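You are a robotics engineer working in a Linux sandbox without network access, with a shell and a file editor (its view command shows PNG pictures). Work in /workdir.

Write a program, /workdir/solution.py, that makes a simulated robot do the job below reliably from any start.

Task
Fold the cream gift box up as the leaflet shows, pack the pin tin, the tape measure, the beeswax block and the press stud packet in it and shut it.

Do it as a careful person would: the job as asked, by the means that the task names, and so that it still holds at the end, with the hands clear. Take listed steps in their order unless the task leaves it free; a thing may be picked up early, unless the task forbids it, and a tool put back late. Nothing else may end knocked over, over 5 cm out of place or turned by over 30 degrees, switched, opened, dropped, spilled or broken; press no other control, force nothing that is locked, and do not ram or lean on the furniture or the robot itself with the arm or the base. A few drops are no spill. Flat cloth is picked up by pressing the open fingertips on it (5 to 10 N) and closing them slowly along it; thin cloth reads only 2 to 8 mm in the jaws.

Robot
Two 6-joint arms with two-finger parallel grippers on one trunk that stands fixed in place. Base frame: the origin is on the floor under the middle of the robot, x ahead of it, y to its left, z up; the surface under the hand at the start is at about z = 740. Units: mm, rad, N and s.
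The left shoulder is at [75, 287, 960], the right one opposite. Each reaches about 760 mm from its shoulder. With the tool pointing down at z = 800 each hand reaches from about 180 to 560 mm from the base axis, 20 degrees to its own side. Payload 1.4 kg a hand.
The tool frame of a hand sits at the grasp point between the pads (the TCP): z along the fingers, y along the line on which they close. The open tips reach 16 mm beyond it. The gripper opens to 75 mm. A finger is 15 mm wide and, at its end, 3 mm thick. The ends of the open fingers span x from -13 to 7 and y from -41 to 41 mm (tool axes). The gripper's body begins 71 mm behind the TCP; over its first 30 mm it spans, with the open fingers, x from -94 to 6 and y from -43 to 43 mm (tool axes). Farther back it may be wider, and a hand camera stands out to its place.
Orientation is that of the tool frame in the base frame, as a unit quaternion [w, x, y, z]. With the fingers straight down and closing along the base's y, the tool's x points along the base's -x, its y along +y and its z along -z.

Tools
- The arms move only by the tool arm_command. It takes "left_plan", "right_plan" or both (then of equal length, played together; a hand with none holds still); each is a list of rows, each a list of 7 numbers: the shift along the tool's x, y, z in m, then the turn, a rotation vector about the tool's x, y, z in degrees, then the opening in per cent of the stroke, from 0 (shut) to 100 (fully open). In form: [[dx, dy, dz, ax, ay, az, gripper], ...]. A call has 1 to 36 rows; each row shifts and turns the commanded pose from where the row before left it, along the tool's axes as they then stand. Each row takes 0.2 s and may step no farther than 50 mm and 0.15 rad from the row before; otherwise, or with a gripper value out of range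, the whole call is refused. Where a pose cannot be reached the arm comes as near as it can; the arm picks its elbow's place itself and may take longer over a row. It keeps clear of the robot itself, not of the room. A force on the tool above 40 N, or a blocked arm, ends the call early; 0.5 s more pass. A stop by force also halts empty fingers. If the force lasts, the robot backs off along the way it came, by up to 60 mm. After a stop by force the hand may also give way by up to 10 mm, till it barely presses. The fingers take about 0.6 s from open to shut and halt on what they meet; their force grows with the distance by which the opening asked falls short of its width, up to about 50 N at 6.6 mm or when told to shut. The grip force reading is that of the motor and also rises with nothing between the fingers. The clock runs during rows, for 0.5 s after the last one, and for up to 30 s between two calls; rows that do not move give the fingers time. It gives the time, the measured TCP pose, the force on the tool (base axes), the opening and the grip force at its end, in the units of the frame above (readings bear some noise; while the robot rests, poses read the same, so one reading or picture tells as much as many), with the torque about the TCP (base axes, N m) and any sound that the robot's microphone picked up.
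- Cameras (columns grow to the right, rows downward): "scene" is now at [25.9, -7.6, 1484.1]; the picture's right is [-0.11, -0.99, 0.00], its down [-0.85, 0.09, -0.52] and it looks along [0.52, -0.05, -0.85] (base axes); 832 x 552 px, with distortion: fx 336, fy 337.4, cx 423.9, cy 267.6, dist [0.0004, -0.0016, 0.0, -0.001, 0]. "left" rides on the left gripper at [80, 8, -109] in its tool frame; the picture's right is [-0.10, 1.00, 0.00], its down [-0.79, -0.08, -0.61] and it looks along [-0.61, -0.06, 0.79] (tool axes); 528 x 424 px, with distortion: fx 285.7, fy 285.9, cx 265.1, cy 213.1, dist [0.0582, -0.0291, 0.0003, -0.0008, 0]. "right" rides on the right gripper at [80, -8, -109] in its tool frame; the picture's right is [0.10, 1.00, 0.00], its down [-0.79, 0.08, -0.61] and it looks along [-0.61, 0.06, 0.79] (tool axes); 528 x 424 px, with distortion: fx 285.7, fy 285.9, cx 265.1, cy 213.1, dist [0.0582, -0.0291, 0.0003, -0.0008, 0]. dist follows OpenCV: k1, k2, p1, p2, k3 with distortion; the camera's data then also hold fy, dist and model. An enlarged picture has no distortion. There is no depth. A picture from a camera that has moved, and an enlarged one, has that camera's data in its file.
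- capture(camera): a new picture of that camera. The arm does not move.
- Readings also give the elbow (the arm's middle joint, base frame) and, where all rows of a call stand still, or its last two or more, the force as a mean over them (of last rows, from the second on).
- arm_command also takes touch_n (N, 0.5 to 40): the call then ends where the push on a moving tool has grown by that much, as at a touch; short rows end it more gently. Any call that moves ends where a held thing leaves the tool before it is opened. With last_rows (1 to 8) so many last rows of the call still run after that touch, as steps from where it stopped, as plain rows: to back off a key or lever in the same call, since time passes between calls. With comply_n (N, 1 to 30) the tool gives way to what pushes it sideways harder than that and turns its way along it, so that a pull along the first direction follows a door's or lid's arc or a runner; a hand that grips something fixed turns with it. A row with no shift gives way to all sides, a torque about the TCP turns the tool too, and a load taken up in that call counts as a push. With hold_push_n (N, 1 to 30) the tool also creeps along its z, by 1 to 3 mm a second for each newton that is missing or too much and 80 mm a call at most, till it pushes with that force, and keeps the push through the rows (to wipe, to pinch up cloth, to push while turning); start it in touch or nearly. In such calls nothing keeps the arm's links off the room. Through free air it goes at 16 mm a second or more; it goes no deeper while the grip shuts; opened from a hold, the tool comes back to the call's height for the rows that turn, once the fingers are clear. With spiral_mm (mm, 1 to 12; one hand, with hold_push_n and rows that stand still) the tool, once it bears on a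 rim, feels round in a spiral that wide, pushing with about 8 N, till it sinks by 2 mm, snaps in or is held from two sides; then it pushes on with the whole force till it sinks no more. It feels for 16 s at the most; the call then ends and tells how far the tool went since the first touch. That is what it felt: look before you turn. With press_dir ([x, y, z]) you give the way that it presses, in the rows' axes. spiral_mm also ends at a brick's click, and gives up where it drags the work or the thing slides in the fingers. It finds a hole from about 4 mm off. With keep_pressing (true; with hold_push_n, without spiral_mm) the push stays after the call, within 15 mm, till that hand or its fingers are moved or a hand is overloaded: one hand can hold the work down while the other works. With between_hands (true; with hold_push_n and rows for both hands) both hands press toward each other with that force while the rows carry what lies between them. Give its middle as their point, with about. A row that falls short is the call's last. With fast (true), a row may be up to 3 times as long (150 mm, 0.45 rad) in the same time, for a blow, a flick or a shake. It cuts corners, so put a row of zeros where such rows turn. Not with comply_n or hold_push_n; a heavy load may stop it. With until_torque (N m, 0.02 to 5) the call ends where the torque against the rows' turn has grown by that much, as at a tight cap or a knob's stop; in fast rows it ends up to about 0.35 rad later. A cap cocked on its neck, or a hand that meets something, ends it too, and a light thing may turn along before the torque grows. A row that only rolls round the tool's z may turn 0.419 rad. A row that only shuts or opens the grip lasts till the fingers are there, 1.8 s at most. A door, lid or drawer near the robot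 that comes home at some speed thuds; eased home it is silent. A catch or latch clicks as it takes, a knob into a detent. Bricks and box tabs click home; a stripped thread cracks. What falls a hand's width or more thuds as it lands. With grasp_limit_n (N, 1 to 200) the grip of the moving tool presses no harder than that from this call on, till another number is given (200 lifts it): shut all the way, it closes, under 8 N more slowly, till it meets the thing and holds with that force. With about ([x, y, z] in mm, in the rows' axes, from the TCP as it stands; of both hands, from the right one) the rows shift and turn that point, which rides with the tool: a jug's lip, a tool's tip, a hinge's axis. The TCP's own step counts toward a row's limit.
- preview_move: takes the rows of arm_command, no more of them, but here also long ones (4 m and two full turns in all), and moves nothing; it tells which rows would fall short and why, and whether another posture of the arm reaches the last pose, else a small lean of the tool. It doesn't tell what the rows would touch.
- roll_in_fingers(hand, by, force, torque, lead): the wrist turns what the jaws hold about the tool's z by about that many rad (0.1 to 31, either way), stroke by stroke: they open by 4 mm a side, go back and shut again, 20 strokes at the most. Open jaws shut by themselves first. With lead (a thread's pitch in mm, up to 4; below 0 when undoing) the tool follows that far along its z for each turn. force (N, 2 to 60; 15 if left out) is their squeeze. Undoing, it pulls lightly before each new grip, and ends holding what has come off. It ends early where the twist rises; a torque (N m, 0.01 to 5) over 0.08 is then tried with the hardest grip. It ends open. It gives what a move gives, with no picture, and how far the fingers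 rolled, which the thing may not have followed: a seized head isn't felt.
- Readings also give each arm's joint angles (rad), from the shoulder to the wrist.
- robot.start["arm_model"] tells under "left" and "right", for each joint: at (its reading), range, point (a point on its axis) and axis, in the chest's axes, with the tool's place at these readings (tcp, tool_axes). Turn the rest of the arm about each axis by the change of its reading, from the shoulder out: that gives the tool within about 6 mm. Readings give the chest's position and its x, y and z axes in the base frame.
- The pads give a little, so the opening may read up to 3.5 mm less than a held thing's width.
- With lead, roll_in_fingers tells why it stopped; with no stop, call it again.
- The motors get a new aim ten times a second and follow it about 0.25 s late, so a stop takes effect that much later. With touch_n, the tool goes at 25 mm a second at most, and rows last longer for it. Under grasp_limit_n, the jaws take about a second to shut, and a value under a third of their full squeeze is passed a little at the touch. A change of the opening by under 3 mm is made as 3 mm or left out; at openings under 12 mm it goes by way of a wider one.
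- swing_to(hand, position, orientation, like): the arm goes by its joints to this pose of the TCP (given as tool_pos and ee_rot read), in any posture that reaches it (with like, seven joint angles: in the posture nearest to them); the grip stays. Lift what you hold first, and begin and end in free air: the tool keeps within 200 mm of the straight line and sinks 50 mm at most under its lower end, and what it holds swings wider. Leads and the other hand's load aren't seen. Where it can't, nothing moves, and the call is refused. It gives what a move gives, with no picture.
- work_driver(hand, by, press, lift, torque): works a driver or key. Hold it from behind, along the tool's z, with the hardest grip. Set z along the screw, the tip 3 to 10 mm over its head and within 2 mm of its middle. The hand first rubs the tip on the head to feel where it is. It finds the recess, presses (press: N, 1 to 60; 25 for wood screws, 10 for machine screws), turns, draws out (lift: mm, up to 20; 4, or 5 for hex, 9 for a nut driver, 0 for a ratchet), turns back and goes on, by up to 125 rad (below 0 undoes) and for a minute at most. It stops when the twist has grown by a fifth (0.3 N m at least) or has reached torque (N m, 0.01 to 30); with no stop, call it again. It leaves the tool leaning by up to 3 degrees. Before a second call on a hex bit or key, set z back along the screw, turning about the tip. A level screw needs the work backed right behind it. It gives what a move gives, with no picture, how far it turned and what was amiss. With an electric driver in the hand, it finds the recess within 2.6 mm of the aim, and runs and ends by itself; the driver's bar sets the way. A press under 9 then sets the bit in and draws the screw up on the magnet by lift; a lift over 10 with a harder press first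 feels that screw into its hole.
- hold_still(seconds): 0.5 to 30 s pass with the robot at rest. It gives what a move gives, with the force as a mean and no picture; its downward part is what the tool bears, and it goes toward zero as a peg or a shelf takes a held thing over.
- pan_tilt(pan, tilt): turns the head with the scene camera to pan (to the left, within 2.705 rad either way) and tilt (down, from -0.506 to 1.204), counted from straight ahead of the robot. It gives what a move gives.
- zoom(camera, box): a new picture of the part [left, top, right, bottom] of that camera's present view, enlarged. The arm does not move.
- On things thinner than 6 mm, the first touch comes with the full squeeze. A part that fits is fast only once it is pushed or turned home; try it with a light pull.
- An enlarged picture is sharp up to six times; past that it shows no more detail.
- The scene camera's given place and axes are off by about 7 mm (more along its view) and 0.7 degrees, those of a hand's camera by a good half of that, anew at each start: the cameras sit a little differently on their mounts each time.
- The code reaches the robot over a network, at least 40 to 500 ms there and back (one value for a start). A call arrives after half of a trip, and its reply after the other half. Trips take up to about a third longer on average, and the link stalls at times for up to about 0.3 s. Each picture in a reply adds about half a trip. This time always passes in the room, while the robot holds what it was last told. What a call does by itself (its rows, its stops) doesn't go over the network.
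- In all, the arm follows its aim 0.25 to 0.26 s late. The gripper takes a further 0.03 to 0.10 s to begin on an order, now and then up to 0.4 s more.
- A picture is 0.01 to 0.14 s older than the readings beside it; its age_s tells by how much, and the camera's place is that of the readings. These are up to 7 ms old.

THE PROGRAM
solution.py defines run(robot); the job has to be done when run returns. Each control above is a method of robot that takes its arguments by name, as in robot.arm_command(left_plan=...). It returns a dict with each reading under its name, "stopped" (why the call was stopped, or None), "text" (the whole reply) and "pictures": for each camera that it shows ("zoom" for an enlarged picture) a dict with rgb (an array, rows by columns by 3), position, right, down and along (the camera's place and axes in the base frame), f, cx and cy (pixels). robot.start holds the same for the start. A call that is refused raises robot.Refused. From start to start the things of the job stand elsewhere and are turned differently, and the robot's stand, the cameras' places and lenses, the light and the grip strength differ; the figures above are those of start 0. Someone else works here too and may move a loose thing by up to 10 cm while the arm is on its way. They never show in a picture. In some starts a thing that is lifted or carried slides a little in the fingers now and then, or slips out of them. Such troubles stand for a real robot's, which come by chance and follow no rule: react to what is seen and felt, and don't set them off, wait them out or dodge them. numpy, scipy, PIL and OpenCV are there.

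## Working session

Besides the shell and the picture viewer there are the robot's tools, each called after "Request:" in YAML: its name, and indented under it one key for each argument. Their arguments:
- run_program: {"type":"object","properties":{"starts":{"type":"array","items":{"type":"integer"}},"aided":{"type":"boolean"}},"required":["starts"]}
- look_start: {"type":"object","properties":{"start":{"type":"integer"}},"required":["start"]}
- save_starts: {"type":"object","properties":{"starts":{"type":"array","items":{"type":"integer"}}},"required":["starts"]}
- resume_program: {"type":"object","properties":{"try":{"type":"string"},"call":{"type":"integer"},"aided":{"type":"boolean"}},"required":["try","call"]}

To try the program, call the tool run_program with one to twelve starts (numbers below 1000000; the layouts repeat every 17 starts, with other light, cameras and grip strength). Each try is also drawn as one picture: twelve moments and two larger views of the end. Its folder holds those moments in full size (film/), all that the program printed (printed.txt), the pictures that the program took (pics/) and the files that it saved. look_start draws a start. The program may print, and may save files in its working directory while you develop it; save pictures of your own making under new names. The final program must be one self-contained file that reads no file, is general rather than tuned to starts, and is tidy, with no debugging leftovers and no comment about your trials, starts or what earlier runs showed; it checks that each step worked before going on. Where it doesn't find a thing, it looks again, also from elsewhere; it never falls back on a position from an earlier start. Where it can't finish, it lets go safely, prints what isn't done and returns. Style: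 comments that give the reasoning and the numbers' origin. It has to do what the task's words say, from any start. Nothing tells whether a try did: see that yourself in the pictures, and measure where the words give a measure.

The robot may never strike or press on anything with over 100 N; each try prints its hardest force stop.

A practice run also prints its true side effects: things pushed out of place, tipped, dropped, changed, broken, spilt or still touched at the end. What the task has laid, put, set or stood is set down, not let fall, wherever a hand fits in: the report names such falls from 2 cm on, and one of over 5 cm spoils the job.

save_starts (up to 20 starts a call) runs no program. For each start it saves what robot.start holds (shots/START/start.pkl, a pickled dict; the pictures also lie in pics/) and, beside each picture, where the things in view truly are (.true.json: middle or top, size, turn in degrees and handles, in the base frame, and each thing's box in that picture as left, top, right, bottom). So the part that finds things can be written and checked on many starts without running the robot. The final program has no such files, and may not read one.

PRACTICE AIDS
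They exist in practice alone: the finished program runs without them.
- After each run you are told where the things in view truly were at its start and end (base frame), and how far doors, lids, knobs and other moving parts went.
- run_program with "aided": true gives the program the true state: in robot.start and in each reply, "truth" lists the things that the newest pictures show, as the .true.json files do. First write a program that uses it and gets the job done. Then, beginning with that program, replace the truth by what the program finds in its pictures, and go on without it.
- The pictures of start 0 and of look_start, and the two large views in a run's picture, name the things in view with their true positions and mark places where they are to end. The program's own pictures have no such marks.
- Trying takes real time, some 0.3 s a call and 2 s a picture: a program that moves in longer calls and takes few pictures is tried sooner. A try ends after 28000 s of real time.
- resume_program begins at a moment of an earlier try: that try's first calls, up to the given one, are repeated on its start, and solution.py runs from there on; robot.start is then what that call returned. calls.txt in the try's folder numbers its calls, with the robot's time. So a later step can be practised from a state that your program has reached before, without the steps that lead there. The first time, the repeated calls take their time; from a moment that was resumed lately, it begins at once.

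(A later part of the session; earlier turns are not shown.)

Request:
run_program:
  starts: [1713,1730,1747,1719,1726,1723,1720,1722,1727,1731]
  aided: true

```text
start 1713: the program ran to its end; ended at 311 s after 186 calls; force stops 2, the hardest at 46 N; side effects: none; picture: runs/078_start1713/film.png
truly, at the start (base frame, mm): cream gift box middle [393.0, -185.0, 741.0], turned 171.0 degrees; pin tin middle [352.0, 210.0, 749.0], turned 10.0 degrees; cream gift box inside top [393.0, -187.0, 742.0], turned 171.0 degrees; tape measure middle [271.0, 197.0, 750.0], turned -109.0 degrees; beeswax block middle [340.0, 76.0, 749.0], turned 177.0 degrees; press stud packet middle [488.0, 65.0, 749.0], turned 63.0 degrees; cream gift box right side middle [271.0, -166.0, 741.0], turned to 0.0 degrees (shut 90.0, open 0.0); cream gift box right front ear middle [288.0, -61.0, 741.0], turned to -0.0 degrees (shut 90.0, open 0.0); cream gift box front wall middle [410.0, -80.0, 741.0], turned to -0.0 degrees (shut 90.0, open 0.0); cream gift box wall top middle [415.0, -50.0, 741.0], turned to -0.0 degrees (shut 90.0, open 0.0); cream gift box right back ear middle [255.0, -272.0, 741.0], turned to 0.0 degrees (shut 90.0, open 0.0); cream gift box inner wall middle [419.0, -21.0, 741.0], turned to -0.0 degrees (shut 90.0, open 0.0); cream gift box back wall middle [377.0, -291.0, 741.0], turned to -0.0 degrees (shut 90.0, open 0.0); cream gift box left side middle [516.0, -205.0, 741.0], turned to 0.0 degrees (shut 90.0, open 0.0); cream gift box left front ear middle [532.0, -99.0, 741.0], turned to -0.0 degrees (shut 90.0, open 0.0); cream gift box right lid wing middle [248.0, -380.0, 741.0], turned to 0.0 degrees (shut 90.0, open 0.0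)
truly, at the end (base frame, mm): cream gift box middle [388.0, -121.0, 741.0], turned -175.0 degrees; pin tin middle [352.0, 210.0, 749.0], turned 10.0 degrees; cream gift box inside top [388.0, -122.0, 742.0], turned -175.0 degrees; tape measure middle [271.0, 197.0, 750.0], turned -109.0 degrees; beeswax block middle [442.0, 187.0, 749.0], turned 164.0 degrees; press stud packet middle [534.0, 206.0, 749.0], turned 78.0 degrees; cream gift box lid flap middle [417.0, -430.0, 741.0], turned to 0.1 degrees (shut 90.0, open 0.0); cream gift box right lid wing middle [295.0, -345.0, 741.0], turned to 0.3 degrees (shut 90.0, open 0.0); cream gift box lid middle [408.0, -331.0, 741.0], turned to 0.0 degrees (shut 90.0, open 0.0); cream gift box right back ear middle [275.0, -239.0, 741.0], turned to 0.0 degrees (shut 90.0, open 0.0); cream gift box left lid wing middle [522.0, -324.0, 741.0], turned to 0.2 degrees (shut 90.0, open 0.0); cream gift box back wall middle [398.0, -228.0, 741.0], turned to -0.0 degrees (shut 90.0, open 0.0); cream gift box left back ear middle [521.0, -216.0, 741.0], turned to 0.0 degrees (shut 90.0, open 0.0); cream gift box right side middle [265.0, -132.0, 741.0], turned to 0.0 degrees (shut 90.0, open 0.0); cream gift box inner wall middle [373.0, 45.0, 741.0], turned to 0.0 degrees (shut 90.0, open 0.0); cream gift box wall top middle [376.0, 15.0, 741.0], turned to 0.1 degrees (shut 90.0, open 0.0)
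truly, parts that move: cream gift box right side turns from 90 (shut) to 0 (open) degrees: 0 at the start, 0 to 0 on the way, 0 at the end; cream gift box right front ear turns from 90 (shut) to 0 (open) degrees: -0 at the start, -0 to -0 on the way, 0 at the end; cream gift box front wall turns from 90 (shut) to 0 (open) degrees: -0 at the start, -0 to -0 on the way, 0 at the end; cream gift box wall top turns from 90 (shut) to 0 (open) degrees: -0 at the start, -0 to 0.1 on the way, 0.1 at the end; cream gift box right back ear turns from 90 (shut) to 0 (open) degrees: 0 at the start, 0 to 0 on the way, 0 at the end; cream gift box inner wall turns from 90 (shut) to 0 (open) degrees: -0 at the start, -0 to -0 on the way, 0 at the end; cream gift box back wall turns from 90 (shut) to 0 (open) degrees: -0 at the start, -0.1 to -0 on the way, -0 at the end; cream gift box left side turns from 90 (shut) to 0 (open) degrees: 0 at the start, 0 to 0 on the way, 0 at the end
Trying to slide the box there: stopped in row 5 (right hand): the force on the tool passed its limit at 40 N (the readings are from after the stop); the commanded pose is now the measured one
Trying to slide the box there: stopped in row 4 (right hand): the force on the tool passed its limit at 46 N (the readings are from after the stop); the commanded pose is now the measured one
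Trying to slide the box there: the right hand is held up by something
Not done: slide the box there; calibrate the arms there
calls 186 t 310 cpu 16

start 1730: the program ran to its end; ended at 238 s after 115 calls; force stops 0; side effects: none; picture: runs/078_start1730/film.png
truly, at the start (base frame, mm): cream gift box middle [393.0, -185.0, 741.0], turned 171.0 degrees; pin tin middle [352.0, 210.0, 749.0], turned 10.0 degrees; cream gift box inside top [393.0, -187.0, 742.0], turned 171.0 degrees; tape measure middle [271.0, 197.0, 750.0], turned -109.0 degrees; beeswax block middle [340.0, 76.0, 749.0], turned 177.0 degrees; press stud packet middle [488.0, 65.0, 749.0], turned 63.0 degrees; cream gift box right side middle [271.0, -166.0, 741.0], turned to 0.0 degrees (shut 90.0, open 0.0); cream gift box back wall middle [377.0, -291.0, 741.0], turned to -0.0 degrees (shut 90.0, open 0.0); cream gift box front wall middle [410.0, -80.0, 741.0], turned to -0.0 degrees (shut 90.0, open 0.0); cream gift box right back ear middle [255.0, -272.0, 741.0], turned to 0.0 degrees (shut 90.0, open 0.0); cream gift box right front ear middle [288.0, -61.0, 741.0], turned to -0.0 degrees (shut 90.0, open 0.0); cream gift box wall top middle [415.0, -50.0, 741.0], turned to -0.0 degrees (shut 90.0, open 0.0); cream gift box left side middle [516.0, -205.0, 741.0], turned to 0.0 degrees (shut 90.0, open 0.0); cream gift box inner wall middle [419.0, -21.0, 741.0], turned to -0.0 degrees (shut 90.0, open 0.0); cream gift box left back ear middle [499.0, -310.0, 741.0], turned to 0.0 degrees (shut 90.0, open 0.0); cream gift box left front ear middle [532.0, -99.0, 741.0], turned to -0.0 degrees (shut 90.0, open 0.0)
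truly, at the end (base frame, mm): cream gift box middle [378.0, -102.0, 741.0], turned -168.0 degrees; pin tin middle [352.0, 210.0, 749.0], turned 10.0 degrees; cream gift box inside top [379.0, -103.0, 742.0], turned -168.0 degrees; tape measure middle [271.0, 197.0, 750.0], turned -109.0 degrees; beeswax block middle [456.0, 189.0, 749.0], turned 165.0 degrees; press stud packet middle [544.0, 231.0, 749.0], turned 82.0 degrees; cream gift box right lid wing middle [311.0, -336.0, 741.0], turned to 0.1 degrees (shut 90.0, open 0.0); cream gift box lid flap middle [442.0, -406.0, 741.0], turned to 0.0 degrees (shut 90.0, open 0.0); cream gift box lid middle [422.0, -308.0, 741.0], turned to 0.0 degrees (shut 90.0, open 0.0); cream gift box right back ear middle [280.0, -232.0, 741.0], turned to 0.0 degrees (shut 90.0, open 0.0); cream gift box back wall middle [400.0, -207.0, 741.0], turned to -0.0 degrees (shut 90.0, open 0.0); cream gift box left lid wing middle [534.0, -289.0, 741.0], turned to 0.0 degrees (shut 90.0, open 0.0); cream gift box inner wall middle [344.0, 61.0, 741.0], turned to 0.0 degrees (shut 90.0, open 0.0); cream gift box right side middle [257.0, -128.0, 741.0], turned to 0.0 degrees (shut 90.0, open 0.0); cream gift box wall top middle [350.0, 32.0, 741.0], turned to 0.0 degrees (shut 90.0, open 0.0); cream gift box left back ear middle [521.0, -181.0, 741.0], turned to 0.0 degrees (shut 90.0, open 0.0)
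truly, parts that move: cream gift box right side turns from 90 (shut) to 0 (open) degrees: 0 at the start, 0 to 0 on the way, 0 at the end; cream gift box back wall turns from 90 (shut) to 0 (open) degrees: -0 at the start, -0.1 to -0 on the way, -0 at the end; cream gift box front wall turns from 90 (shut) to 0 (open) degrees: -0 at the start, -0 to -0 on the way, 0 at the end; cream gift box right back ear turns from 90 (shut) to 0 (open) degrees: 0 at the start, 0 to 0 on the way, 0 at the end; cream gift box right front ear turns from 90 (shut) to 0 (open) degrees: -0 at the start, -0 to -0 on the way, 0 at the end; cream gift box wall top turns from 90 (shut) to 0 (open) degrees: -0 at the start, -0 to -0 on the way, 0 at the end; cream gift box left side turns from 90 (shut) to 0 (open) degrees: 0 at the start, 0 to 0 on the way, 0 at the end; cream gift box inner wall turns from 90 (shut) to 0 (open) degrees: -0 at the start, -0 to -0 on the way, 0 at the end
The box is folded, packed and shut.
calls 115 t 238 cpu 15

start 1747: the program ran to its end; ended at 228 s after 126 calls; force stops 0; side effects: none; picture: runs/078_start1747/film.png
truly, at the start (base frame, mm): cream gift box middle [393.0, -185.0, 741.0], turned 171.0 degrees; pin tin middle [352.0, 210.0, 749.0], turned 10.0 degrees; cream gift box inside top [393.0, -187.0, 742.0], turned 171.0 degrees; tape measure middle [271.0, 197.0, 750.0], turned -109.0 degrees; beeswax block middle [340.0, 76.0, 749.0], turned 177.0 degrees; press stud packet middle [488.0, 65.0, 749.0], turned 63.0 degrees; cream gift box right side middle [271.0, -166.0, 741.0], turned to 0.0 degrees (shut 90.0, open 0.0); cream gift box front wall middle [410.0, -80.0, 741.0], turned to -0.0 degrees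 (shut 90.0, open 0.0); cream gift box right front ear middle [288.0, -61.0, 741.0], turned to -0.0 degrees (shut 90.0, open 0.0); cream gift box wall top middle [415.0, -50.0, 741.0], turned to -0.0 degrees (shut 90.0, open 0.0); cream gift box back wall middle [377.0, -291.0, 741.0], turned to -0.0 degrees (shut 90.0, open 0.0); cream gift box right back ear middle [255.0, -272.0, 741.0], turned to 0.0 degrees (shut 90.0, open 0.0); cream gift box inner wall middle [419.0, -21.0, 741.0], turned to -0.0 degrees (shut 90.0, open 0.0); cream gift box left side middle [516.0, -205.0, 741.0], turned to 0.0 degrees (shut 90.0, open 0.0); cream gift box left front ear middle [532.0, -99.0, 741.0], turned to -0.0 degrees (shut 90.0, open 0.0); cream gift box left back ear middle [499.0, -310.0, 741.0], turned to 0.0 degrees (shut 90.0, open 0.0)
truly, at the end (base frame, mm): cream gift box middle [382.0, -108.0, 741.0], turned -168.0 degrees; pin tin middle [352.0, 210.0, 749.0], turned 10.0 degrees; cream gift box inside top [382.0, -109.0, 742.0], turned -168.0 degrees; tape measure middle [271.0, 197.0, 750.0], turned -109.0 degrees; beeswax block middle [452.0, 189.0, 749.0], turned 164.0 degrees; press stud packet middle [540.0, 227.0, 749.0], turned 83.0 degrees; cream gift box right lid wing middle [314.0, -342.0, 741.0], turned to 0.1 degrees (shut 90.0, open 0.0); cream gift box lid flap middle [445.0, -412.0, 741.0], turned to 0.0 degrees (shut 90.0, open 0.0); cream gift box lid middle [425.0, -315.0, 741.0], turned to 0.0 degrees (shut 90.0, open 0.0); cream gift box right back ear middle [283.0, -238.0, 741.0], turned to 0.0 degrees (shut 90.0, open 0.0); cream gift box back wall middle [404.0, -213.0, 741.0], turned to -0.0 degrees (shut 90.0, open 0.0); cream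 gift box left lid wing middle [537.0, -295.0, 741.0], turned to 0.1 degrees (shut 90.0, open 0.0); cream gift box inner wall middle [348.0, 55.0, 741.0], turned to 0.0 degrees (shut 90.0, open 0.0); cream gift box right side middle [261.0, -133.0, 741.0], turned to 0.0 degrees (shut 90.0, open 0.0); cream gift box left back ear middle [524.0, -188.0, 741.0], turned to 0.0 degrees (shut 90.0, open 0.0); cream gift box wall top middle [354.0, 26.0, 741.0], turned to 0.0 degrees (shut 90.0, open 0.0)
truly, parts that move: cream gift box right side turns from 90 (shut) to 0 (open) degrees: 0 at the start, 0 to 0 on the way, 0 at the end; cream gift box front wall turns from 90 (shut) to 0 (open) degrees: -0 at the start, -0 to -0 on the way, 0 at the end; cream gift box right front ear turns from 90 (shut) to 0 (open) degrees: -0 at the start, -0 to -0 on the way, 0 at the end; cream gift box wall top turns from 90 (shut) to 0 (open) degrees: -0 at the start, -0 to -0 on the way, 0 at the end; cream gift box back wall turns from 90 (shut) to 0 (open) degrees: -0 at the start, -0.1 to -0 on the way, -0 at the end; cream gift box right back ear turns from 90 (shut) to 0 (open) degrees: 0 at the start, 0 to 0 on the way, 0 at the end; cream gift box inner wall turns from 90 (shut) to 0 (open) degrees: -0 at the start, -0 to -0 on the way, 0 at the end; cream gift box left side turns from 90 (shut) to 0 (open) degrees: 0 at the start, 0 to 0 on the way, 0 at the end
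The box is folded, packed and shut.
calls 126 t 228 cpu 15

start 1719: the program ran to its end; ended at 404 s after 193 calls; force stops 0; side effects: none; picture: runs/078_start1719/film.png
truly, at the start (base frame, mm): cream gift box middle [373.0, -191.0, 741.0], turned 143.0 degrees; pin tin middle [315.0, 43.0, 749.0], turned 147.0 degrees; cream gift box inside top [372.0, -192.0, 742.0], turned 143.0 degrees; tape measure middle [368.0, 205.0, 750.0], turned 140.0 degrees; beeswax block middle [280.0, 205.0, 749.0], turned 14.0 degrees; press stud packet middle [487.0, 67.0, 749.0], turned -156.0 degrees; cream gift box right side middle [274.0, -116.0, 741.0], turned to 0.0 degrees (shut 90.0, open 0.0); cream gift box right back ear middle [211.0, -201.0, 741.0], turned to 0.0 degrees (shut 90.0, open 0.0); cream gift box right front ear middle [339.0, -31.0, 741.0], turned to -0.0 degrees (shut 90.0, open 0.0); cream gift box back wall middle [309.0, -276.0, 741.0], turned to -0.0 degrees (shut 90.0, open 0.0); cream gift box front wall middle [438.0, -105.0, 741.0], turned to -0.0 degrees (shut 90.0, open 0.0); cream gift box wall top middle [456.0, -81.0, 741.0], turned to -0.0 degrees (shut 90.0, open 0.0); cream gift box inner wall middle [473.0, -58.0, 741.0], turned to -0.0 degrees (shut 90.0, open 0.0); cream gift box right lid wing middle [153.0, -293.0, 741.0], turned to 0.0 degrees (shut 90.0, open 0.0); cream gift box left side middle [472.0, -265.0, 741.0], turned to 0.0 degrees (shut 90.0, open 0.0); cream gift box lid middle [246.0, -359.0, 741.0], turned to -0.0 degrees (shut 90.0, open 0.0)
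truly, at the end (base frame, mm): cream gift box middle [385.0, -104.0, 741.0], turned -171.0 degrees; pin tin middle [465.0, 186.0, 749.0], turned 174.0 degrees; cream gift box inside top [385.0, -105.0, 742.0], turned -171.0 degrees; tape measure middle [368.0, 205.0, 750.0], turned 140.0 degrees; beeswax block middle [280.0, 205.0, 749.0], turned 14.0 degrees; press stud packet middle [542.0, 243.0, 749.0], turned 174.0 degrees; cream gift box lid flap middle [435.0, -410.0, 741.0], turned to 0.0 degrees (shut 90.0, open 0.0); cream gift box right lid wing middle [307.0, -334.0, 741.0], turned to 0.1 degrees (shut 90.0, open 0.0); cream gift box lid middle [419.0, -312.0, 741.0], turned to 0.0 degrees (shut 90.0, open 0.0); cream gift box right back ear middle [280.0, -229.0, 741.0], turned to 0.0 degrees (shut 90.0, open 0.0); cream gift box back wall middle [402.0, -210.0, 741.0], turned to -0.0 degrees (shut 90.0, open 0.0); cream gift box left lid wing middle [532.0, -297.0, 741.0], turned to 0.1 degrees (shut 90.0, open 0.0); cream gift box inner wall middle [358.0, 60.0, 741.0], turned to 0.0 degrees (shut 90.0, open 0.0); box leaflet middle [678.0, -338.0, 873.0], turned -93.0 degrees; cream gift box wall top middle [363.0, 31.0, 741.0], turned to 0.0 degrees (shut 90.0, open 0.0); cream gift box right side middle [263.0, -124.0, 741.0], turned to 0.0 degrees (shut 90.0, open 0.0)
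truly, parts that move: cream gift box right side turns from 90 (shut) to 0 (open) degrees: 0 at the start, 0 to 0 on the way, 0 at the end; cream gift box right back ear turns from 90 (shut) to 0 (open) degrees: 0 at the start, 0 to 0 on the way, 0 at the end; cream gift box right front ear turns from 90 (shut) to 0 (open) degrees: -0 at the start, -0 to -0 on the way, 0 at the end; cream gift box back wall turns from 90 (shut) to 0 (open) degrees: -0 at the start, -0 to -0 on the way, -0 at the end; cream gift box front wall turns from 90 (shut) to 0 (open) degrees: -0 at the start, -0 to -0 on the way, 0 at the end; cream gift box wall top turns from 90 (shut) to 0 (open) degrees: -0 at the start, -0 to -0 on the way, 0 at the end; cream gift box inner wall turns from 90 (shut) to 0 (open) degrees: -0 at the start, -0 to -0 on the way, 0 at the end; cream gift box right lid wing turns from 90 (shut) to 0 (open) degrees: 0 at the start, 0 to 0.1 on the way, 0.1 at the end
The box is folded, packed and shut.
calls 193 t 404 cpu 19

start 1726: the program ran to its end; ended at 232 s after 130 calls; force stops 0; side effects: none; picture: runs/078_start1726/film.png
truly, at the start (base frame, mm): cream gift box middle [302.0, -260.0, 741.0], turned -165.0 degrees; pin tin middle [296.0, 147.0, 749.0], turned 36.0 degrees; cream gift box inside top [302.0, -262.0, 742.0], turned -165.0 degrees; tape measure middle [318.0, 39.0, 750.0], turned -122.0 degrees; beeswax block middle [437.0, -2.0, 749.0], turned 118.0 degrees; press stud packet middle [450.0, 81.0, 749.0], turned -1.0 degrees; cream gift box left side middle [421.0, -229.0, 741.0], turned to 0.0 degrees (shut 90.0, open 0.0); cream gift box left back ear middle [448.0, -332.0, 741.0], turned to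 0.0 degrees (shut 90.0, open 0.0); cream gift box back wall middle [329.0, -364.0, 741.0], turned to -0.0 degrees (shut 90.0, open 0.0); cream gift box left front ear middle [394.0, -126.0, 741.0], turned to -0.0 degrees (shut 90.0, open 0.0); cream gift box front wall middle [274.0, -157.0, 741.0], turned to -0.0 degrees (shut 90.0, open 0.0); cream gift box wall top middle [267.0, -128.0, 741.0], turned to -0.0 degrees (shut 90.0, open 0.0); cream gift box inner wall middle [260.0, -99.0, 741.0], turned to -0.0 degrees (shut 90.0, open 0.0); cream gift box right side middle [182.0, -292.0, 741.0], turned to 0.0 degrees (shut 90.0, open 0.0); cream gift box left lid wing middle [466.0, -439.0, 741.0], turned to 0.0 degrees (shut 90.0, open 0.0); box leaflet middle [646.0, -251.0, 873.0], turned -82.0 degrees
truly, at the end (base frame, mm): cream gift box middle [379.0, -114.0, 741.0], turned -171.0 degrees; pin tin middle [296.0, 147.0, 749.0], turned 36.0 degrees; cream gift box inside top [379.0, -116.0, 742.0], turned -171.0 degrees; tape measure middle [402.0, 171.0, 750.0], turned -97.0 degrees; beeswax block middle [527.0, 145.0, 749.0], turned 162.0 degrees; press stud packet middle [491.0, 227.0, 749.0], turned -9.0 degrees; cream gift box right lid wing middle [302.0, -345.0, 741.0], turned to 0.0 degrees (shut 90.0, open 0.0); cream gift box lid flap middle [430.0, -420.0, 741.0], turned to 0.0 degrees (shut 90.0, open 0.0); cream gift box lid middle [413.0, -322.0, 741.0], turned to 0.0 degrees (shut 90.0, open 0.0); cream gift box right back ear middle [275.0, -240.0, 741.0], turned to 0.0 degrees (shut 90.0, open 0.0); cream gift box back wall middle [397.0, -220.0, 741.0], turned to -0.0 degrees (shut 90.0, open 0.0); cream gift box left lid wing middle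 [527.0, -307.0, 741.0], turned to 0.0 degrees (shut 90.0, open 0.0); cream gift box inner wall middle [352.0, 50.0, 741.0], turned to 0.0 degrees (shut 90.0, open 0.0); cream gift box right side middle [257.0, -135.0, 741.0], turned to 0.0 degrees (shut 90.0, open 0.0); cream gift box left back ear middle [518.0, -199.0, 741.0], turned to 0.0 degrees (shut 90.0, open 0.0); cream gift box wall top middle [357.0, 21.0, 741.0], turned to 0.0 degrees (shut 90.0, open 0.0)
truly, parts that move: cream gift box left side turns from 90 (shut) to 0 (open) degrees: 0 at the start, 0 to 0 on the way, 0 at the end; cream gift box left back ear turns from 90 (shut) to 0 (open) degrees: 0 at the start, 0 to 0 on the way, 0 at the end; cream gift box back wall turns from 90 (shut) to 0 (open) degrees: -0 at the start, -0.1 to -0 on the way, -0 at the end; cream gift box left front ear turns from 90 (shut) to 0 (open) degrees: -0 at the start, -0 to -0 on the way, 0 at the end; cream gift box front wall turns from 90 (shut) to 0 (open) degrees: -0 at the start, -0 to -0 on the way, 0 at the end; cream gift box wall top turns from 90 (shut) to 0 (open) degrees: -0 at the start, -0 to -0 on the way, 0 at the end; cream gift box inner wall turns from 90 (shut) to 0 (open) degrees: -0 at the start, -0 to -0 on the way, 0 at the end; cream gift box right side turns from 90 (shut) to 0 (open) degrees: 0 at the start, 0 to 0 on the way, 0 at the end
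The box is folded, packed and shut.
calls 130 t 232 cpu 15

start 1723: the program ran to its end; ended at 179 s after 104 calls; force stops 0; side effects: none; picture: runs/078_start1723/film.png
truly, at the start (base frame, mm): cream gift box middle [395.0, -215.0, 741.0], turned 170.0 degrees; pin tin middle [324.0, 118.0, 749.0], turned -179.0 degrees; cream gift box inside top [395.0, -217.0, 742.0], turned 170.0 degrees; tape measure middle [354.0, 267.0, 750.0], turned -70.0 degrees; beeswax block middle [441.0, 165.0, 749.0], turned 21.0 degrees; press stud packet middle [475.0, 287.0, 749.0], turned -163.0 degrees; cream gift box right front ear middle [292.0, -89.0, 741.0], turned to -0.0 degrees (shut 90.0, open 0.0); cream gift box right side middle [273.0, -194.0, 741.0], turned to 0.0 degrees (shut 90.0, open 0.0); cream gift box front wall middle [413.0, -110.0, 741.0], turned to -0.0 degrees (shut 90.0, open 0.0); cream gift box wall top middle [418.0, -80.0, 741.0], turned to -0.0 degrees (shut 90.0, open 0.0); cream gift box inner wall middle [423.0, -51.0, 741.0], turned to -0.0 degrees (shut 90.0, open 0.0); cream gift box right back ear middle [255.0, -299.0, 741.0], turned to 0.0 degrees (shut 90.0, open 0.0); cream gift box back wall middle [377.0, -321.0, 741.0], turned to -0.0 degrees (shut 90.0, open 0.0); cream gift box left front ear middle [535.0, -132.0, 741.0], turned to -0.0 degrees (shut 90.0, open 0.0); cream gift box left side middle [517.0, -237.0, 741.0], turned to 0.0 degrees (shut 90.0, open 0.0); cream gift box left back ear middle [498.0, -341.0, 741.0], turned to 0.0 degrees (shut 90.0, open 0.0)
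truly, at the end (base frame, mm): cream gift box middle [391.0, -111.0, 741.0], turned -171.0 degrees; pin tin middle [233.0, 151.0, 749.0], turned 178.0 degrees; cream gift box inside top [391.0, -112.0, 742.0], turned -171.0 degrees; tape measure middle [354.0, 267.0, 750.0], turned -70.0 degrees; beeswax block middle [443.0, 183.0, 749.0], turned -17.0 degrees; press stud packet middle [475.0, 287.0, 749.0], turned -163.0 degrees; cream gift box right lid wing middle [312.0, -341.0, 741.0], turned to 0.1 degrees (shut 90.0, open 0.0); cream gift box lid flap middle [440.0, -418.0, 741.0], turned to 0.0 degrees (shut 90.0, open 0.0); cream gift box lid middle [424.0, -319.0, 741.0], turned to 0.0 degrees (shut 90.0, open 0.0); cream gift box right back ear middle [286.0, -236.0, 741.0], turned to 0.0 degrees (shut 90.0, open 0.0); cream gift box back wall middle [408.0, -217.0, 741.0], turned to -0.0 degrees (shut 90.0, open 0.0); cream gift box left lid wing middle [537.0, -305.0, 741.0], turned to 0.1 degrees (shut 90.0, open 0.0); cream gift box inner wall middle [364.0, 53.0, 741.0], turned to 0.0 degrees (shut 90.0, open 0.0); cream gift box right side middle [269.0, -131.0, 741.0], turned to 0.0 degrees (shut 90.0, open 0.0); cream gift box wall top middle [369.0, 24.0, 741.0], turned to 0.0 degrees (shut 90.0, open 0.0); cream gift box left back ear middle [529.0, -197.0, 741.0], turned to 0.0 degrees (shut 90.0, open 0.0)
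truly, parts that move: cream gift box right front ear turns from 90 (shut) to 0 (open) degrees: -0 at the start, -0 to -0 on the way, 0 at the end; cream gift box right side turns from 90 (shut) to 0 (open) degrees: 0 at the start, 0 to 0 on the way, 0 at the end; cream gift box front wall turns from 90 (shut) to 0 (open) degrees: -0 at the start, -0 to -0 on the way, 0 at the end; cream gift box wall top turns from 90 (shut) to 0 (open) degrees: -0 at the start, -0 to -0 on the way, 0 at the end; cream gift box inner wall turns from 90 (shut) to 0 (open) degrees: -0 at the start, -0 to -0 on the way, 0 at the end; cream gift box right back ear turns from 90 (shut) to 0 (open) degrees: 0 at the start, 0 to 0 on the way, 0 at the end; cream gift box back wall turns from 90 (shut) to 0 (open) degrees: -0 at the start, -0 to -0 on the way, -0 at the end; cream gift box left front ear turns from 90 (shut) to 0 (open) degrees: -0 at the start, -0 to -0 on the way, 0 at the end
The box is folded, packed and shut.
calls 104 t 179 cpu 14

start 1720: the program ran to its end; ended at 366 s after 196 calls; force stops 0; side effects: none; picture: runs/078_start1720/film.png
truly, at the start (base frame, mm): cream gift box middle [480.0, -363.0, 741.0], turned 164.0 degrees; pin tin middle [583.0, -53.0, 749.0], turned -148.0 degrees; tape measure middle [390.0, -37.0, 750.0], turned -142.0 degrees; beeswax block middle [491.0, 38.0, 749.0], turned -112.0 degrees; press stud packet middle [460.0, 127.0, 749.0], turned -161.0 degrees; cream gift box right side middle [361.0, -329.0, 741.0], turned to 0.0 degrees (shut 90.0, open 0.0); cream gift box right front ear middle [391.0, -227.0, 741.0], turned to -0.0 degrees (shut 90.0, open 0.0); cream gift box right back ear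 middle [332.0, -432.0, 741.0], turned to 0.0 degrees (shut 90.0, open 0.0); cream gift box front wall middle [509.0, -260.0, 741.0], turned to -0.0 degrees (shut 90.0, open 0.0); cream gift box wall top middle [517.0, -232.0, 741.0], turned to -0.0 degrees (shut 90.0, open 0.0); cream gift box inner wall middle [526.0, -203.0, 741.0], turned to -0.0 degrees (shut 90.0, open 0.0); cream gift box back wall middle [450.0, -466.0, 741.0], turned to -0.0 degrees (shut 90.0, open 0.0); cream gift box right lid wing middle [311.0, -538.0, 741.0], turned to 0.0 degrees (shut 90.0, open 0.0); cream gift box lid middle [422.0, -566.0, 741.0], turned to 0.0 degrees (shut 90.0, open 0.0); cream gift box left side middle [599.0, -397.0, 741.0], turned to 0.0 degrees (shut 90.0, open 0.0); cream gift box left front ear middle [628.0, -295.0, 741.0], turned to -0.0 degrees (shut 90.0, open 0.0)
truly, at the end (base frame, mm): cream gift box middle [379.0, -110.0, 741.0], turned -169.0 degrees; pin tin middle [559.0, 90.0, 749.0], turned -140.0 degrees; cream gift box inside top [380.0, -111.0, 742.0], turned -169.0 degrees; tape measure middle [345.0, 166.0, 750.0], turned -123.0 degrees; beeswax block middle [535.0, 184.0, 749.0], turned -103.0 degrees; press stud packet middle [437.0, 194.0, 749.0], turned 166.0 degrees; cream gift box right lid wing middle [309.0, -343.0, 741.0], turned to 0.1 degrees (shut 90.0, open 0.0); cream gift box lid flap middle [440.0, -414.0, 741.0], turned to 0.0 degrees (shut 90.0, open 0.0); cream gift box lid middle [420.0, -317.0, 741.0], turned to 0.0 degrees (shut 90.0, open 0.0); cream gift box right back ear middle [279.0, -239.0, 741.0], turned to 0.0 degrees (shut 90.0, open 0.0); cream gift box back wall middle [400.0, -215.0, 741.0], turned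 to -0.0 degrees (shut 90.0, open 0.0); cream gift box left lid wing middle [533.0, -298.0, 741.0], turned to 0.0 degrees (shut 90.0, open 0.0); cream gift box inner wall middle [347.0, 53.0, 741.0], turned to 0.0 degrees (shut 90.0, open 0.0); cream gift box right side middle [258.0, -134.0, 741.0], turned to 0.0 degrees (shut 90.0, open 0.0); cream gift box wall top middle [353.0, 24.0, 741.0], turned to 0.0 degrees (shut 90.0, open 0.0); cream gift box left back ear middle [521.0, -191.0, 741.0], turned to 0.0 degrees (shut 90.0, open 0.0)
truly, parts that move: cream gift box right side turns from 90 (shut) to 0 (open) degrees: 0 at the start, 0 to 0 on the way, 0 at the end; cream gift box right front ear turns from 90 (shut) to 0 (open) degrees: -0 at the start, -0 to -0 on the way, 0 at the end; cream gift box right back ear turns from 90 (shut) to 0 (open) degrees: 0 at the start, 0 to 0 on the way, 0 at the end; cream gift box front wall turns from 90 (shut) to 0 (open) degrees: -0 at the start, -0 to -0 on the way, 0 at the end; cream gift box wall top turns from 90 (shut) to 0 (open) degrees: -0 at the start, -0 to -0 on the way, 0 at the end; cream gift box inner wall turns from 90 (shut) to 0 (open) degrees: -0 at the start, -0 to -0 on the way, 0 at the end; cream gift box back wall turns from 90 (shut) to 0 (open) degrees: -0 at the start, -0 to -0 on the way, -0 at the end; cream gift box right lid wing turns from 90 (shut) to 0 (open) degrees: 0 at the start, 0 to 0.1 on the way, 0.1 at the end
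The box is folded, packed and shut.
calls 196 t 366 cpu 21

start 1722: the program ran to its end; ended at 263 s after 169 calls; force stops 0; side effects: none; picture: runs/078_start1722/film.png
truly, at the start (base frame, mm): cream gift box middle [445.0, -64.0, 741.0], turned -149.0 degrees; pin tin middle [432.0, 327.0, 749.0], turned -66.0 degrees; cream gift box inside top [445.0, -65.0, 742.0], turned -149.0 degrees; tape measure middle [463.0, 213.0, 750.0], turned 137.0 degrees; beeswax block middle [606.0, 110.0, 749.0], turned -81.0 degrees; press stud packet middle [605.0, 329.0, 749.0], turned -118.0 degrees; cream gift box right front ear middle [284.0, -38.0, 741.0], turned to -0.0 degrees (shut 90.0, open 0.0); cream gift box right side middle [339.0, -129.0, 741.0], turned to 0.0 degrees (shut 90.0, open 0.0); cream gift box front wall middle [389.0, 27.0, 741.0], turned to -0.0 degrees (shut 90.0, open 0.0); cream gift box wall top middle [373.0, 53.0, 741.0], turned to -0.0 degrees (shut 90.0, open 0.0); cream gift box inner wall middle [358.0, 78.0, 741.0], turned to -0.0 degrees (shut 90.0, open 0.0); cream gift box right back ear middle [395.0, -220.0, 741.0], turned to 0.0 degrees (shut 90.0, open 0.0); cream gift box left front ear middle [494.0, 91.0, 741.0], turned to -0.0 degrees (shut 90.0, open 0.0); cream gift box back wall middle [500.0, -156.0, 741.0], turned to -0.0 degrees (shut 90.0, open 0.0); cream gift box left side middle [550.0, 0.0, 741.0], turned to 0.0 degrees (shut 90.0, open 0.0); cream gift box right lid wing middle [459.0, -307.0, 741.0], turned to 0.0 degrees (shut 90.0, open 0.0)
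truly, at the end (base frame, mm): cream gift box middle [383.0, -115.0, 741.0], turned -170.0 degrees; pin tin middle [432.0, 327.0, 749.0], turned -66.0 degrees; cream gift box inside top [383.0, -116.0, 742.0], turned -170.0 degrees; tape measure middle [463.0, 213.0, 750.0], turned 137.0 degrees; beeswax block middle [606.0, 110.0, 749.0], turned -81.0 degrees; press stud packet middle [605.0, 329.0, 749.0], turned -118.0 degrees; cream gift box right lid wing middle [308.0, -346.0, 741.0], turned to 0.8 degrees (shut 90.0, open 0.0); cream gift box lid flap middle [437.0, -421.0, 741.0], turned to 0.1 degrees (shut 90.0, open 0.0); cream gift box lid middle [420.0, -323.0, 741.0], turned to -0.0 degrees (shut 90.0, open 0.0); cream gift box right back ear middle [280.0, -242.0, 741.0], turned to 0.0 degrees (shut 90.0, open 0.0); cream gift box back wall middle [401.0, -221.0, 741.0], turned to -0.0 degrees (shut 90.0, open 0.0); cream gift box left lid wing middle [533.0, -306.0, 741.0], turned to 0.2 degrees (shut 90.0, open 0.0); cream gift box inner wall middle [353.0, 49.0, 741.0], turned to 0.0 degrees (shut 90.0, open 0.0); cream gift box right side middle [261.0, -137.0, 741.0], turned to 0.0 degrees (shut 90.0, open 0.0); cream gift box wall top middle [358.0, 20.0, 741.0], turned to 0.0 degrees (shut 90.0, open 0.0); cream gift box left back ear middle [523.0, -198.0, 741.0], turned to 0.0 degrees (shut 90.0, open 0.0)
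truly, parts that move: cream gift box right front ear turns from 90 (shut) to 0 (open) degrees: -0 at the start, -0 to -0 on the way, 0 at the end; cream gift box right side turns from 90 (shut) to 0 (open) degrees: 0 at the start, 0 to 0 on the way, 0 at the end; cream gift box front wall turns from 90 (shut) to 0 (open) degrees: -0 at the start, -0 to -0 on the way, 0 at the end; cream gift box wall top turns from 90 (shut) to 0 (open) degrees: -0 at the start, -0 to -0 on the way, 0 at the end; cream gift box inner wall turns from 90 (shut) to 0 (open) degrees: -0 at the start, -0 to -0 on the way, 0 at the end; cream gift box right back ear turns from 90 (shut) to 0 (open) degrees: 0 at the start, 0 to 0 on the way, 0 at the end; cream gift box left front ear turns from 90 (shut) to 0 (open) degrees: -0 at the start, -0 to -0 on the way, 0 at the end; cream gift box back wall turns from 90 (shut) to 0 (open) degrees: -0 at the start, -0 to 0.1 on the way, -0 at the end
The box is folded, packed and shut.
calls 169 t 263 cpu 17

start 1727: the program ran to its end; ended at 279 s after 168 calls; force stops 0; side effects: none; picture: runs/078_start1727/film.png
truly, at the start (base frame, mm): cream gift box middle [388.0, -258.0, 741.0], turned -147.0 degrees; pin tin middle [347.0, 172.0, 749.0], turned -99.0 degrees; cream gift box inside top [389.0, -259.0, 742.0], turned -147.0 degrees; tape measure middle [507.0, -4.0, 750.0], turned 0.0 degrees; beeswax block middle [315.0, 39.0, 749.0], turned 129.0 degrees; press stud packet middle [492.0, 139.0, 749.0], turned 110.0 degrees; cream gift box wall top middle [314.0, -142.0, 741.0], turned to -0.0 degrees (shut 90.0, open 0.0); cream gift box front wall middle [330.0, -168.0, 741.0], turned to -0.0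 degrees (shut 90.0, open 0.0); cream gift box inner wall middle [298.0, -118.0, 741.0], turned to -0.0 degrees (shut 90.0, open 0.0); cream gift box right front ear middle [227.0, -235.0, 741.0], turned to -0.0 degrees (shut 90.0, open 0.0); cream gift box left front ear middle [434.0, -101.0, 741.0], turned to -0.0 degrees (shut 90.0, open 0.0); cream gift box right side middle [284.0, -325.0, 741.0], turned to 0.0 degrees (shut 90.0, open 0.0); cream gift box left side middle [492.0, -191.0, 741.0], turned to 0.0 degrees (shut 90.0, open 0.0); cream gift box back wall middle [446.0, -348.0, 741.0], turned to -0.0 degrees (shut 90.0, open 0.0); cream gift box right back ear middle [342.0, -414.0, 741.0], turned to 0.0 degrees (shut 90.0, open 0.0); cream gift box left back ear middle [549.0, -281.0, 741.0], turned to 0.0 degrees (shut 90.0, open 0.0)
truly, at the end (base frame, mm): cream gift box middle [382.0, -102.0, 741.0], turned -169.0 degrees; pin tin middle [347.0, 172.0, 749.0], turned -99.0 degrees; cream gift box inside top [382.0, -103.0, 742.0], turned -169.0 degrees; tape measure middle [542.0, 227.0, 750.0], turned 39.0 degrees; beeswax block middle [441.0, 217.0, 749.0], turned 168.0 degrees; press stud packet middle [503.0, 152.0, 749.0], turned 162.0 degrees; cream gift box right lid wing middle [310.0, -334.0, 741.0], turned to 0.1 degrees (shut 90.0, open 0.0); cream gift box lid flap middle [440.0, -407.0, 741.0], turned to 0.0 degrees (shut 90.0, open 0.0); cream gift box lid middle [422.0, -309.0, 741.0], turned to -0.0 degrees (shut 90.0, open 0.0); cream gift box right back ear middle [281.0, -230.0, 741.0], turned to 0.0 degrees (shut 90.0, open 0.0); cream gift box back wall middle [402.0, -207.0, 741.0], turned to -0.0 degrees (shut 90.0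, open 0.0); cream gift box left lid wing middle [534.0, -291.0, 741.0], turned to 0.1 degrees (shut 90.0, open 0.0); cream gift box inner wall middle [351.0, 62.0, 741.0], turned to 0.0 degrees (shut 90.0, open 0.0); cream gift box right side middle [261.0, -125.0, 741.0], turned to 0.0 degrees (shut 90.0, open 0.0); cream gift box wall top middle [356.0, 33.0, 741.0], turned to 0.0 degrees (shut 90.0, open 0.0); cream gift box left back ear middle [523.0, -184.0, 741.0], turned to 0.0 degrees (shut 90.0, open 0.0)
truly, parts that move: cream gift box wall top turns from 90 (shut) to 0 (open) degrees: -0 at the start, -0 to -0 on the way, 0 at the end; cream gift box front wall turns from 90 (shut) to 0 (open) degrees: -0 at the start, -0 to -0 on the way, 0 at the end; cream gift box inner wall turns from 90 (shut) to 0 (open) degrees: -0 at the start, -0 to -0 on the way, 0 at the end; cream gift box right front ear turns from 90 (shut) to 0 (open) degrees: -0 at the start, -0 to 0.1 on the way, 0.1 at the end; cream gift box left front ear turns from 90 (shut) to 0 (open) degrees: -0 at the start, -0 to 0.1 on the way, 0.1 at the end; cream gift box right side turns from 90 (shut) to 0 (open) degrees: 0 at the start, 0 to 0 on the way, 0 at the end; cream gift box left side turns from 90 (shut) to 0 (open) degrees: 0 at the start, 0 to 0 on the way, 0 at the end; cream gift box back wall turns from 90 (shut) to 0 (open) degrees: -0 at the start, -0.1 to -0 on the way, -0 at the end
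The box is folded, packed and shut.
calls 168 t 279 cpu 18

start 1731: the program ran to its end; ended at 355 s after 216 calls; force stops 0; side effects: none; picture: runs/078_start1731/film.png
truly, at the start (base frame, mm): cream gift box middle [483.0, -303.0, 741.0], turned 168.0 degrees; pin tin middle [528.0, 36.0, 749.0], turned 21.0 degrees; cream gift box inside top [483.0, -304.0, 742.0], turned 168.0 degrees; tape measure middle [499.0, 123.0, 750.0], turned -104.0 degrees; beeswax block middle [403.0, 155.0, 749.0], turned 100.0 degrees; press stud packet middle [610.0, 56.0, 749.0], turned 31.0 degrees; cream gift box right front ear middle [385.0, -173.0, 741.0], turned to -0.0 degrees (shut 90.0, open 0.0); cream gift box right side middle [363.0, -277.0, 741.0], turned to 0.0 degrees (shut 90.0, open 0.0); cream gift box front wall middle [506.0, -198.0, 741.0], turned to -0.0 degrees (shut 90.0, open 0.0); cream gift box wall top middle [512.0, -169.0, 741.0], turned to -0.0 degrees (shut 90.0, open 0.0); cream gift box inner wall middle [518.0, -140.0, 741.0], turned to -0.0 degrees (shut 90.0, open 0.0); cream gift box right back ear middle [341.0, -382.0, 741.0], turned to 0.0 degrees (shut 90.0, open 0.0); cream gift box back wall middle [461.0, -408.0, 741.0], turned to -0.0 degrees (shut 90.0, open 0.0); cream gift box left front ear middle [626.0, -224.0, 741.0], turned to -0.0 degrees (shut 90.0, open 0.0); cream gift box left side middle [604.0, -328.0, 741.0], turned to 0.0 degrees (shut 90.0, open 0.0); cream gift box right lid wing middle [327.0, -489.0, 741.0], turned to 0.0 degrees (shut 90.0, open 0.0)
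truly, at the end (base frame, mm): cream gift box middle [385.0, -109.0, 741.0], turned -170.0 degrees; pin tin middle [334.0, 206.0, 749.0], turned 16.0 degrees; cream gift box inside top [385.0, -110.0, 742.0], turned -170.0 degrees; tape measure middle [505.0, 154.0, 750.0], turned -107.0 degrees; beeswax block middle [438.0, 205.0, 749.0], turned 166.0 degrees; press stud packet middle [593.0, 108.0, 749.0], turned 29.0 degrees; cream gift box right lid wing middle [311.0, -340.0, 741.0], turned to 0.1 degrees (shut 90.0, open 0.0); cream gift box lid flap middle [440.0, -414.0, 741.0], turned to 0.0 degrees (shut 90.0, open 0.0); cream gift box lid middle [422.0, -316.0, 741.0], turned to 0.0 degrees (shut 90.0, open 0.0); cream gift box right back ear middle [283.0, -236.0, 741.0], turned to 0.0 degrees (shut 90.0, open 0.0); cream gift box back wall middle [404.0, -214.0, 741.0], turned to -0.0 degrees (shut 90.0, open 0.0); cream gift box left lid wing middle [535.0, -299.0, 741.0], turned to 0.1 degrees (shut 90.0, open 0.0); cream gift box inner wall middle [355.0, 55.0, 741.0], turned to 0.0 degrees (shut 90.0, open 0.0); cream gift box right side middle [263.0, -131.0, 741.0], turned to 0.0 degrees (shut 90.0, open 0.0); cream gift box wall top middle [360.0, 26.0, 741.0], turned to 0.0 degrees (shut 90.0, open 0.0); cream gift box left back ear middle [525.0, -191.0, 741.0], turned to 0.0 degrees (shut 90.0, open 0.0)
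truly, parts that move: cream gift box right front ear turns from 90 (shut) to 0 (open) degrees: -0 at the start, -0 to -0 on the way, 0 at the end; cream gift box right side turns from 90 (shut) to 0 (open) degrees: 0 at the start, 0 to 0 on the way, 0 at the end; cream gift box front wall turns from 90 (shut) to 0 (open) degrees: -0 at the start, -0 to -0 on the way, 0 at the end; cream gift box wall top turns from 90 (shut) to 0 (open) degrees: -0 at the start, -0 to -0 on the way, 0 at the end; cream gift box inner wall turns from 90 (shut) to 0 (open) degrees: -0 at the start, -0 to -0 on the way, 0 at the end; cream gift box right back ear turns from 90 (shut) to 0 (open) degrees: 0 at the start, 0 to 0 on the way, 0 at the end; cream gift box back wall turns from 90 (shut) to 0 (open) degrees: -0 at the start, -0.1 to -0 on the way, -0 at the end; cream gift box left front ear turns from 90 (shut) to 0 (open) degrees: -0 at the start, -0 to -0 on the way, 0 at the end
The box is folded, packed and shut.
calls 216 t 354 cpu 21
```

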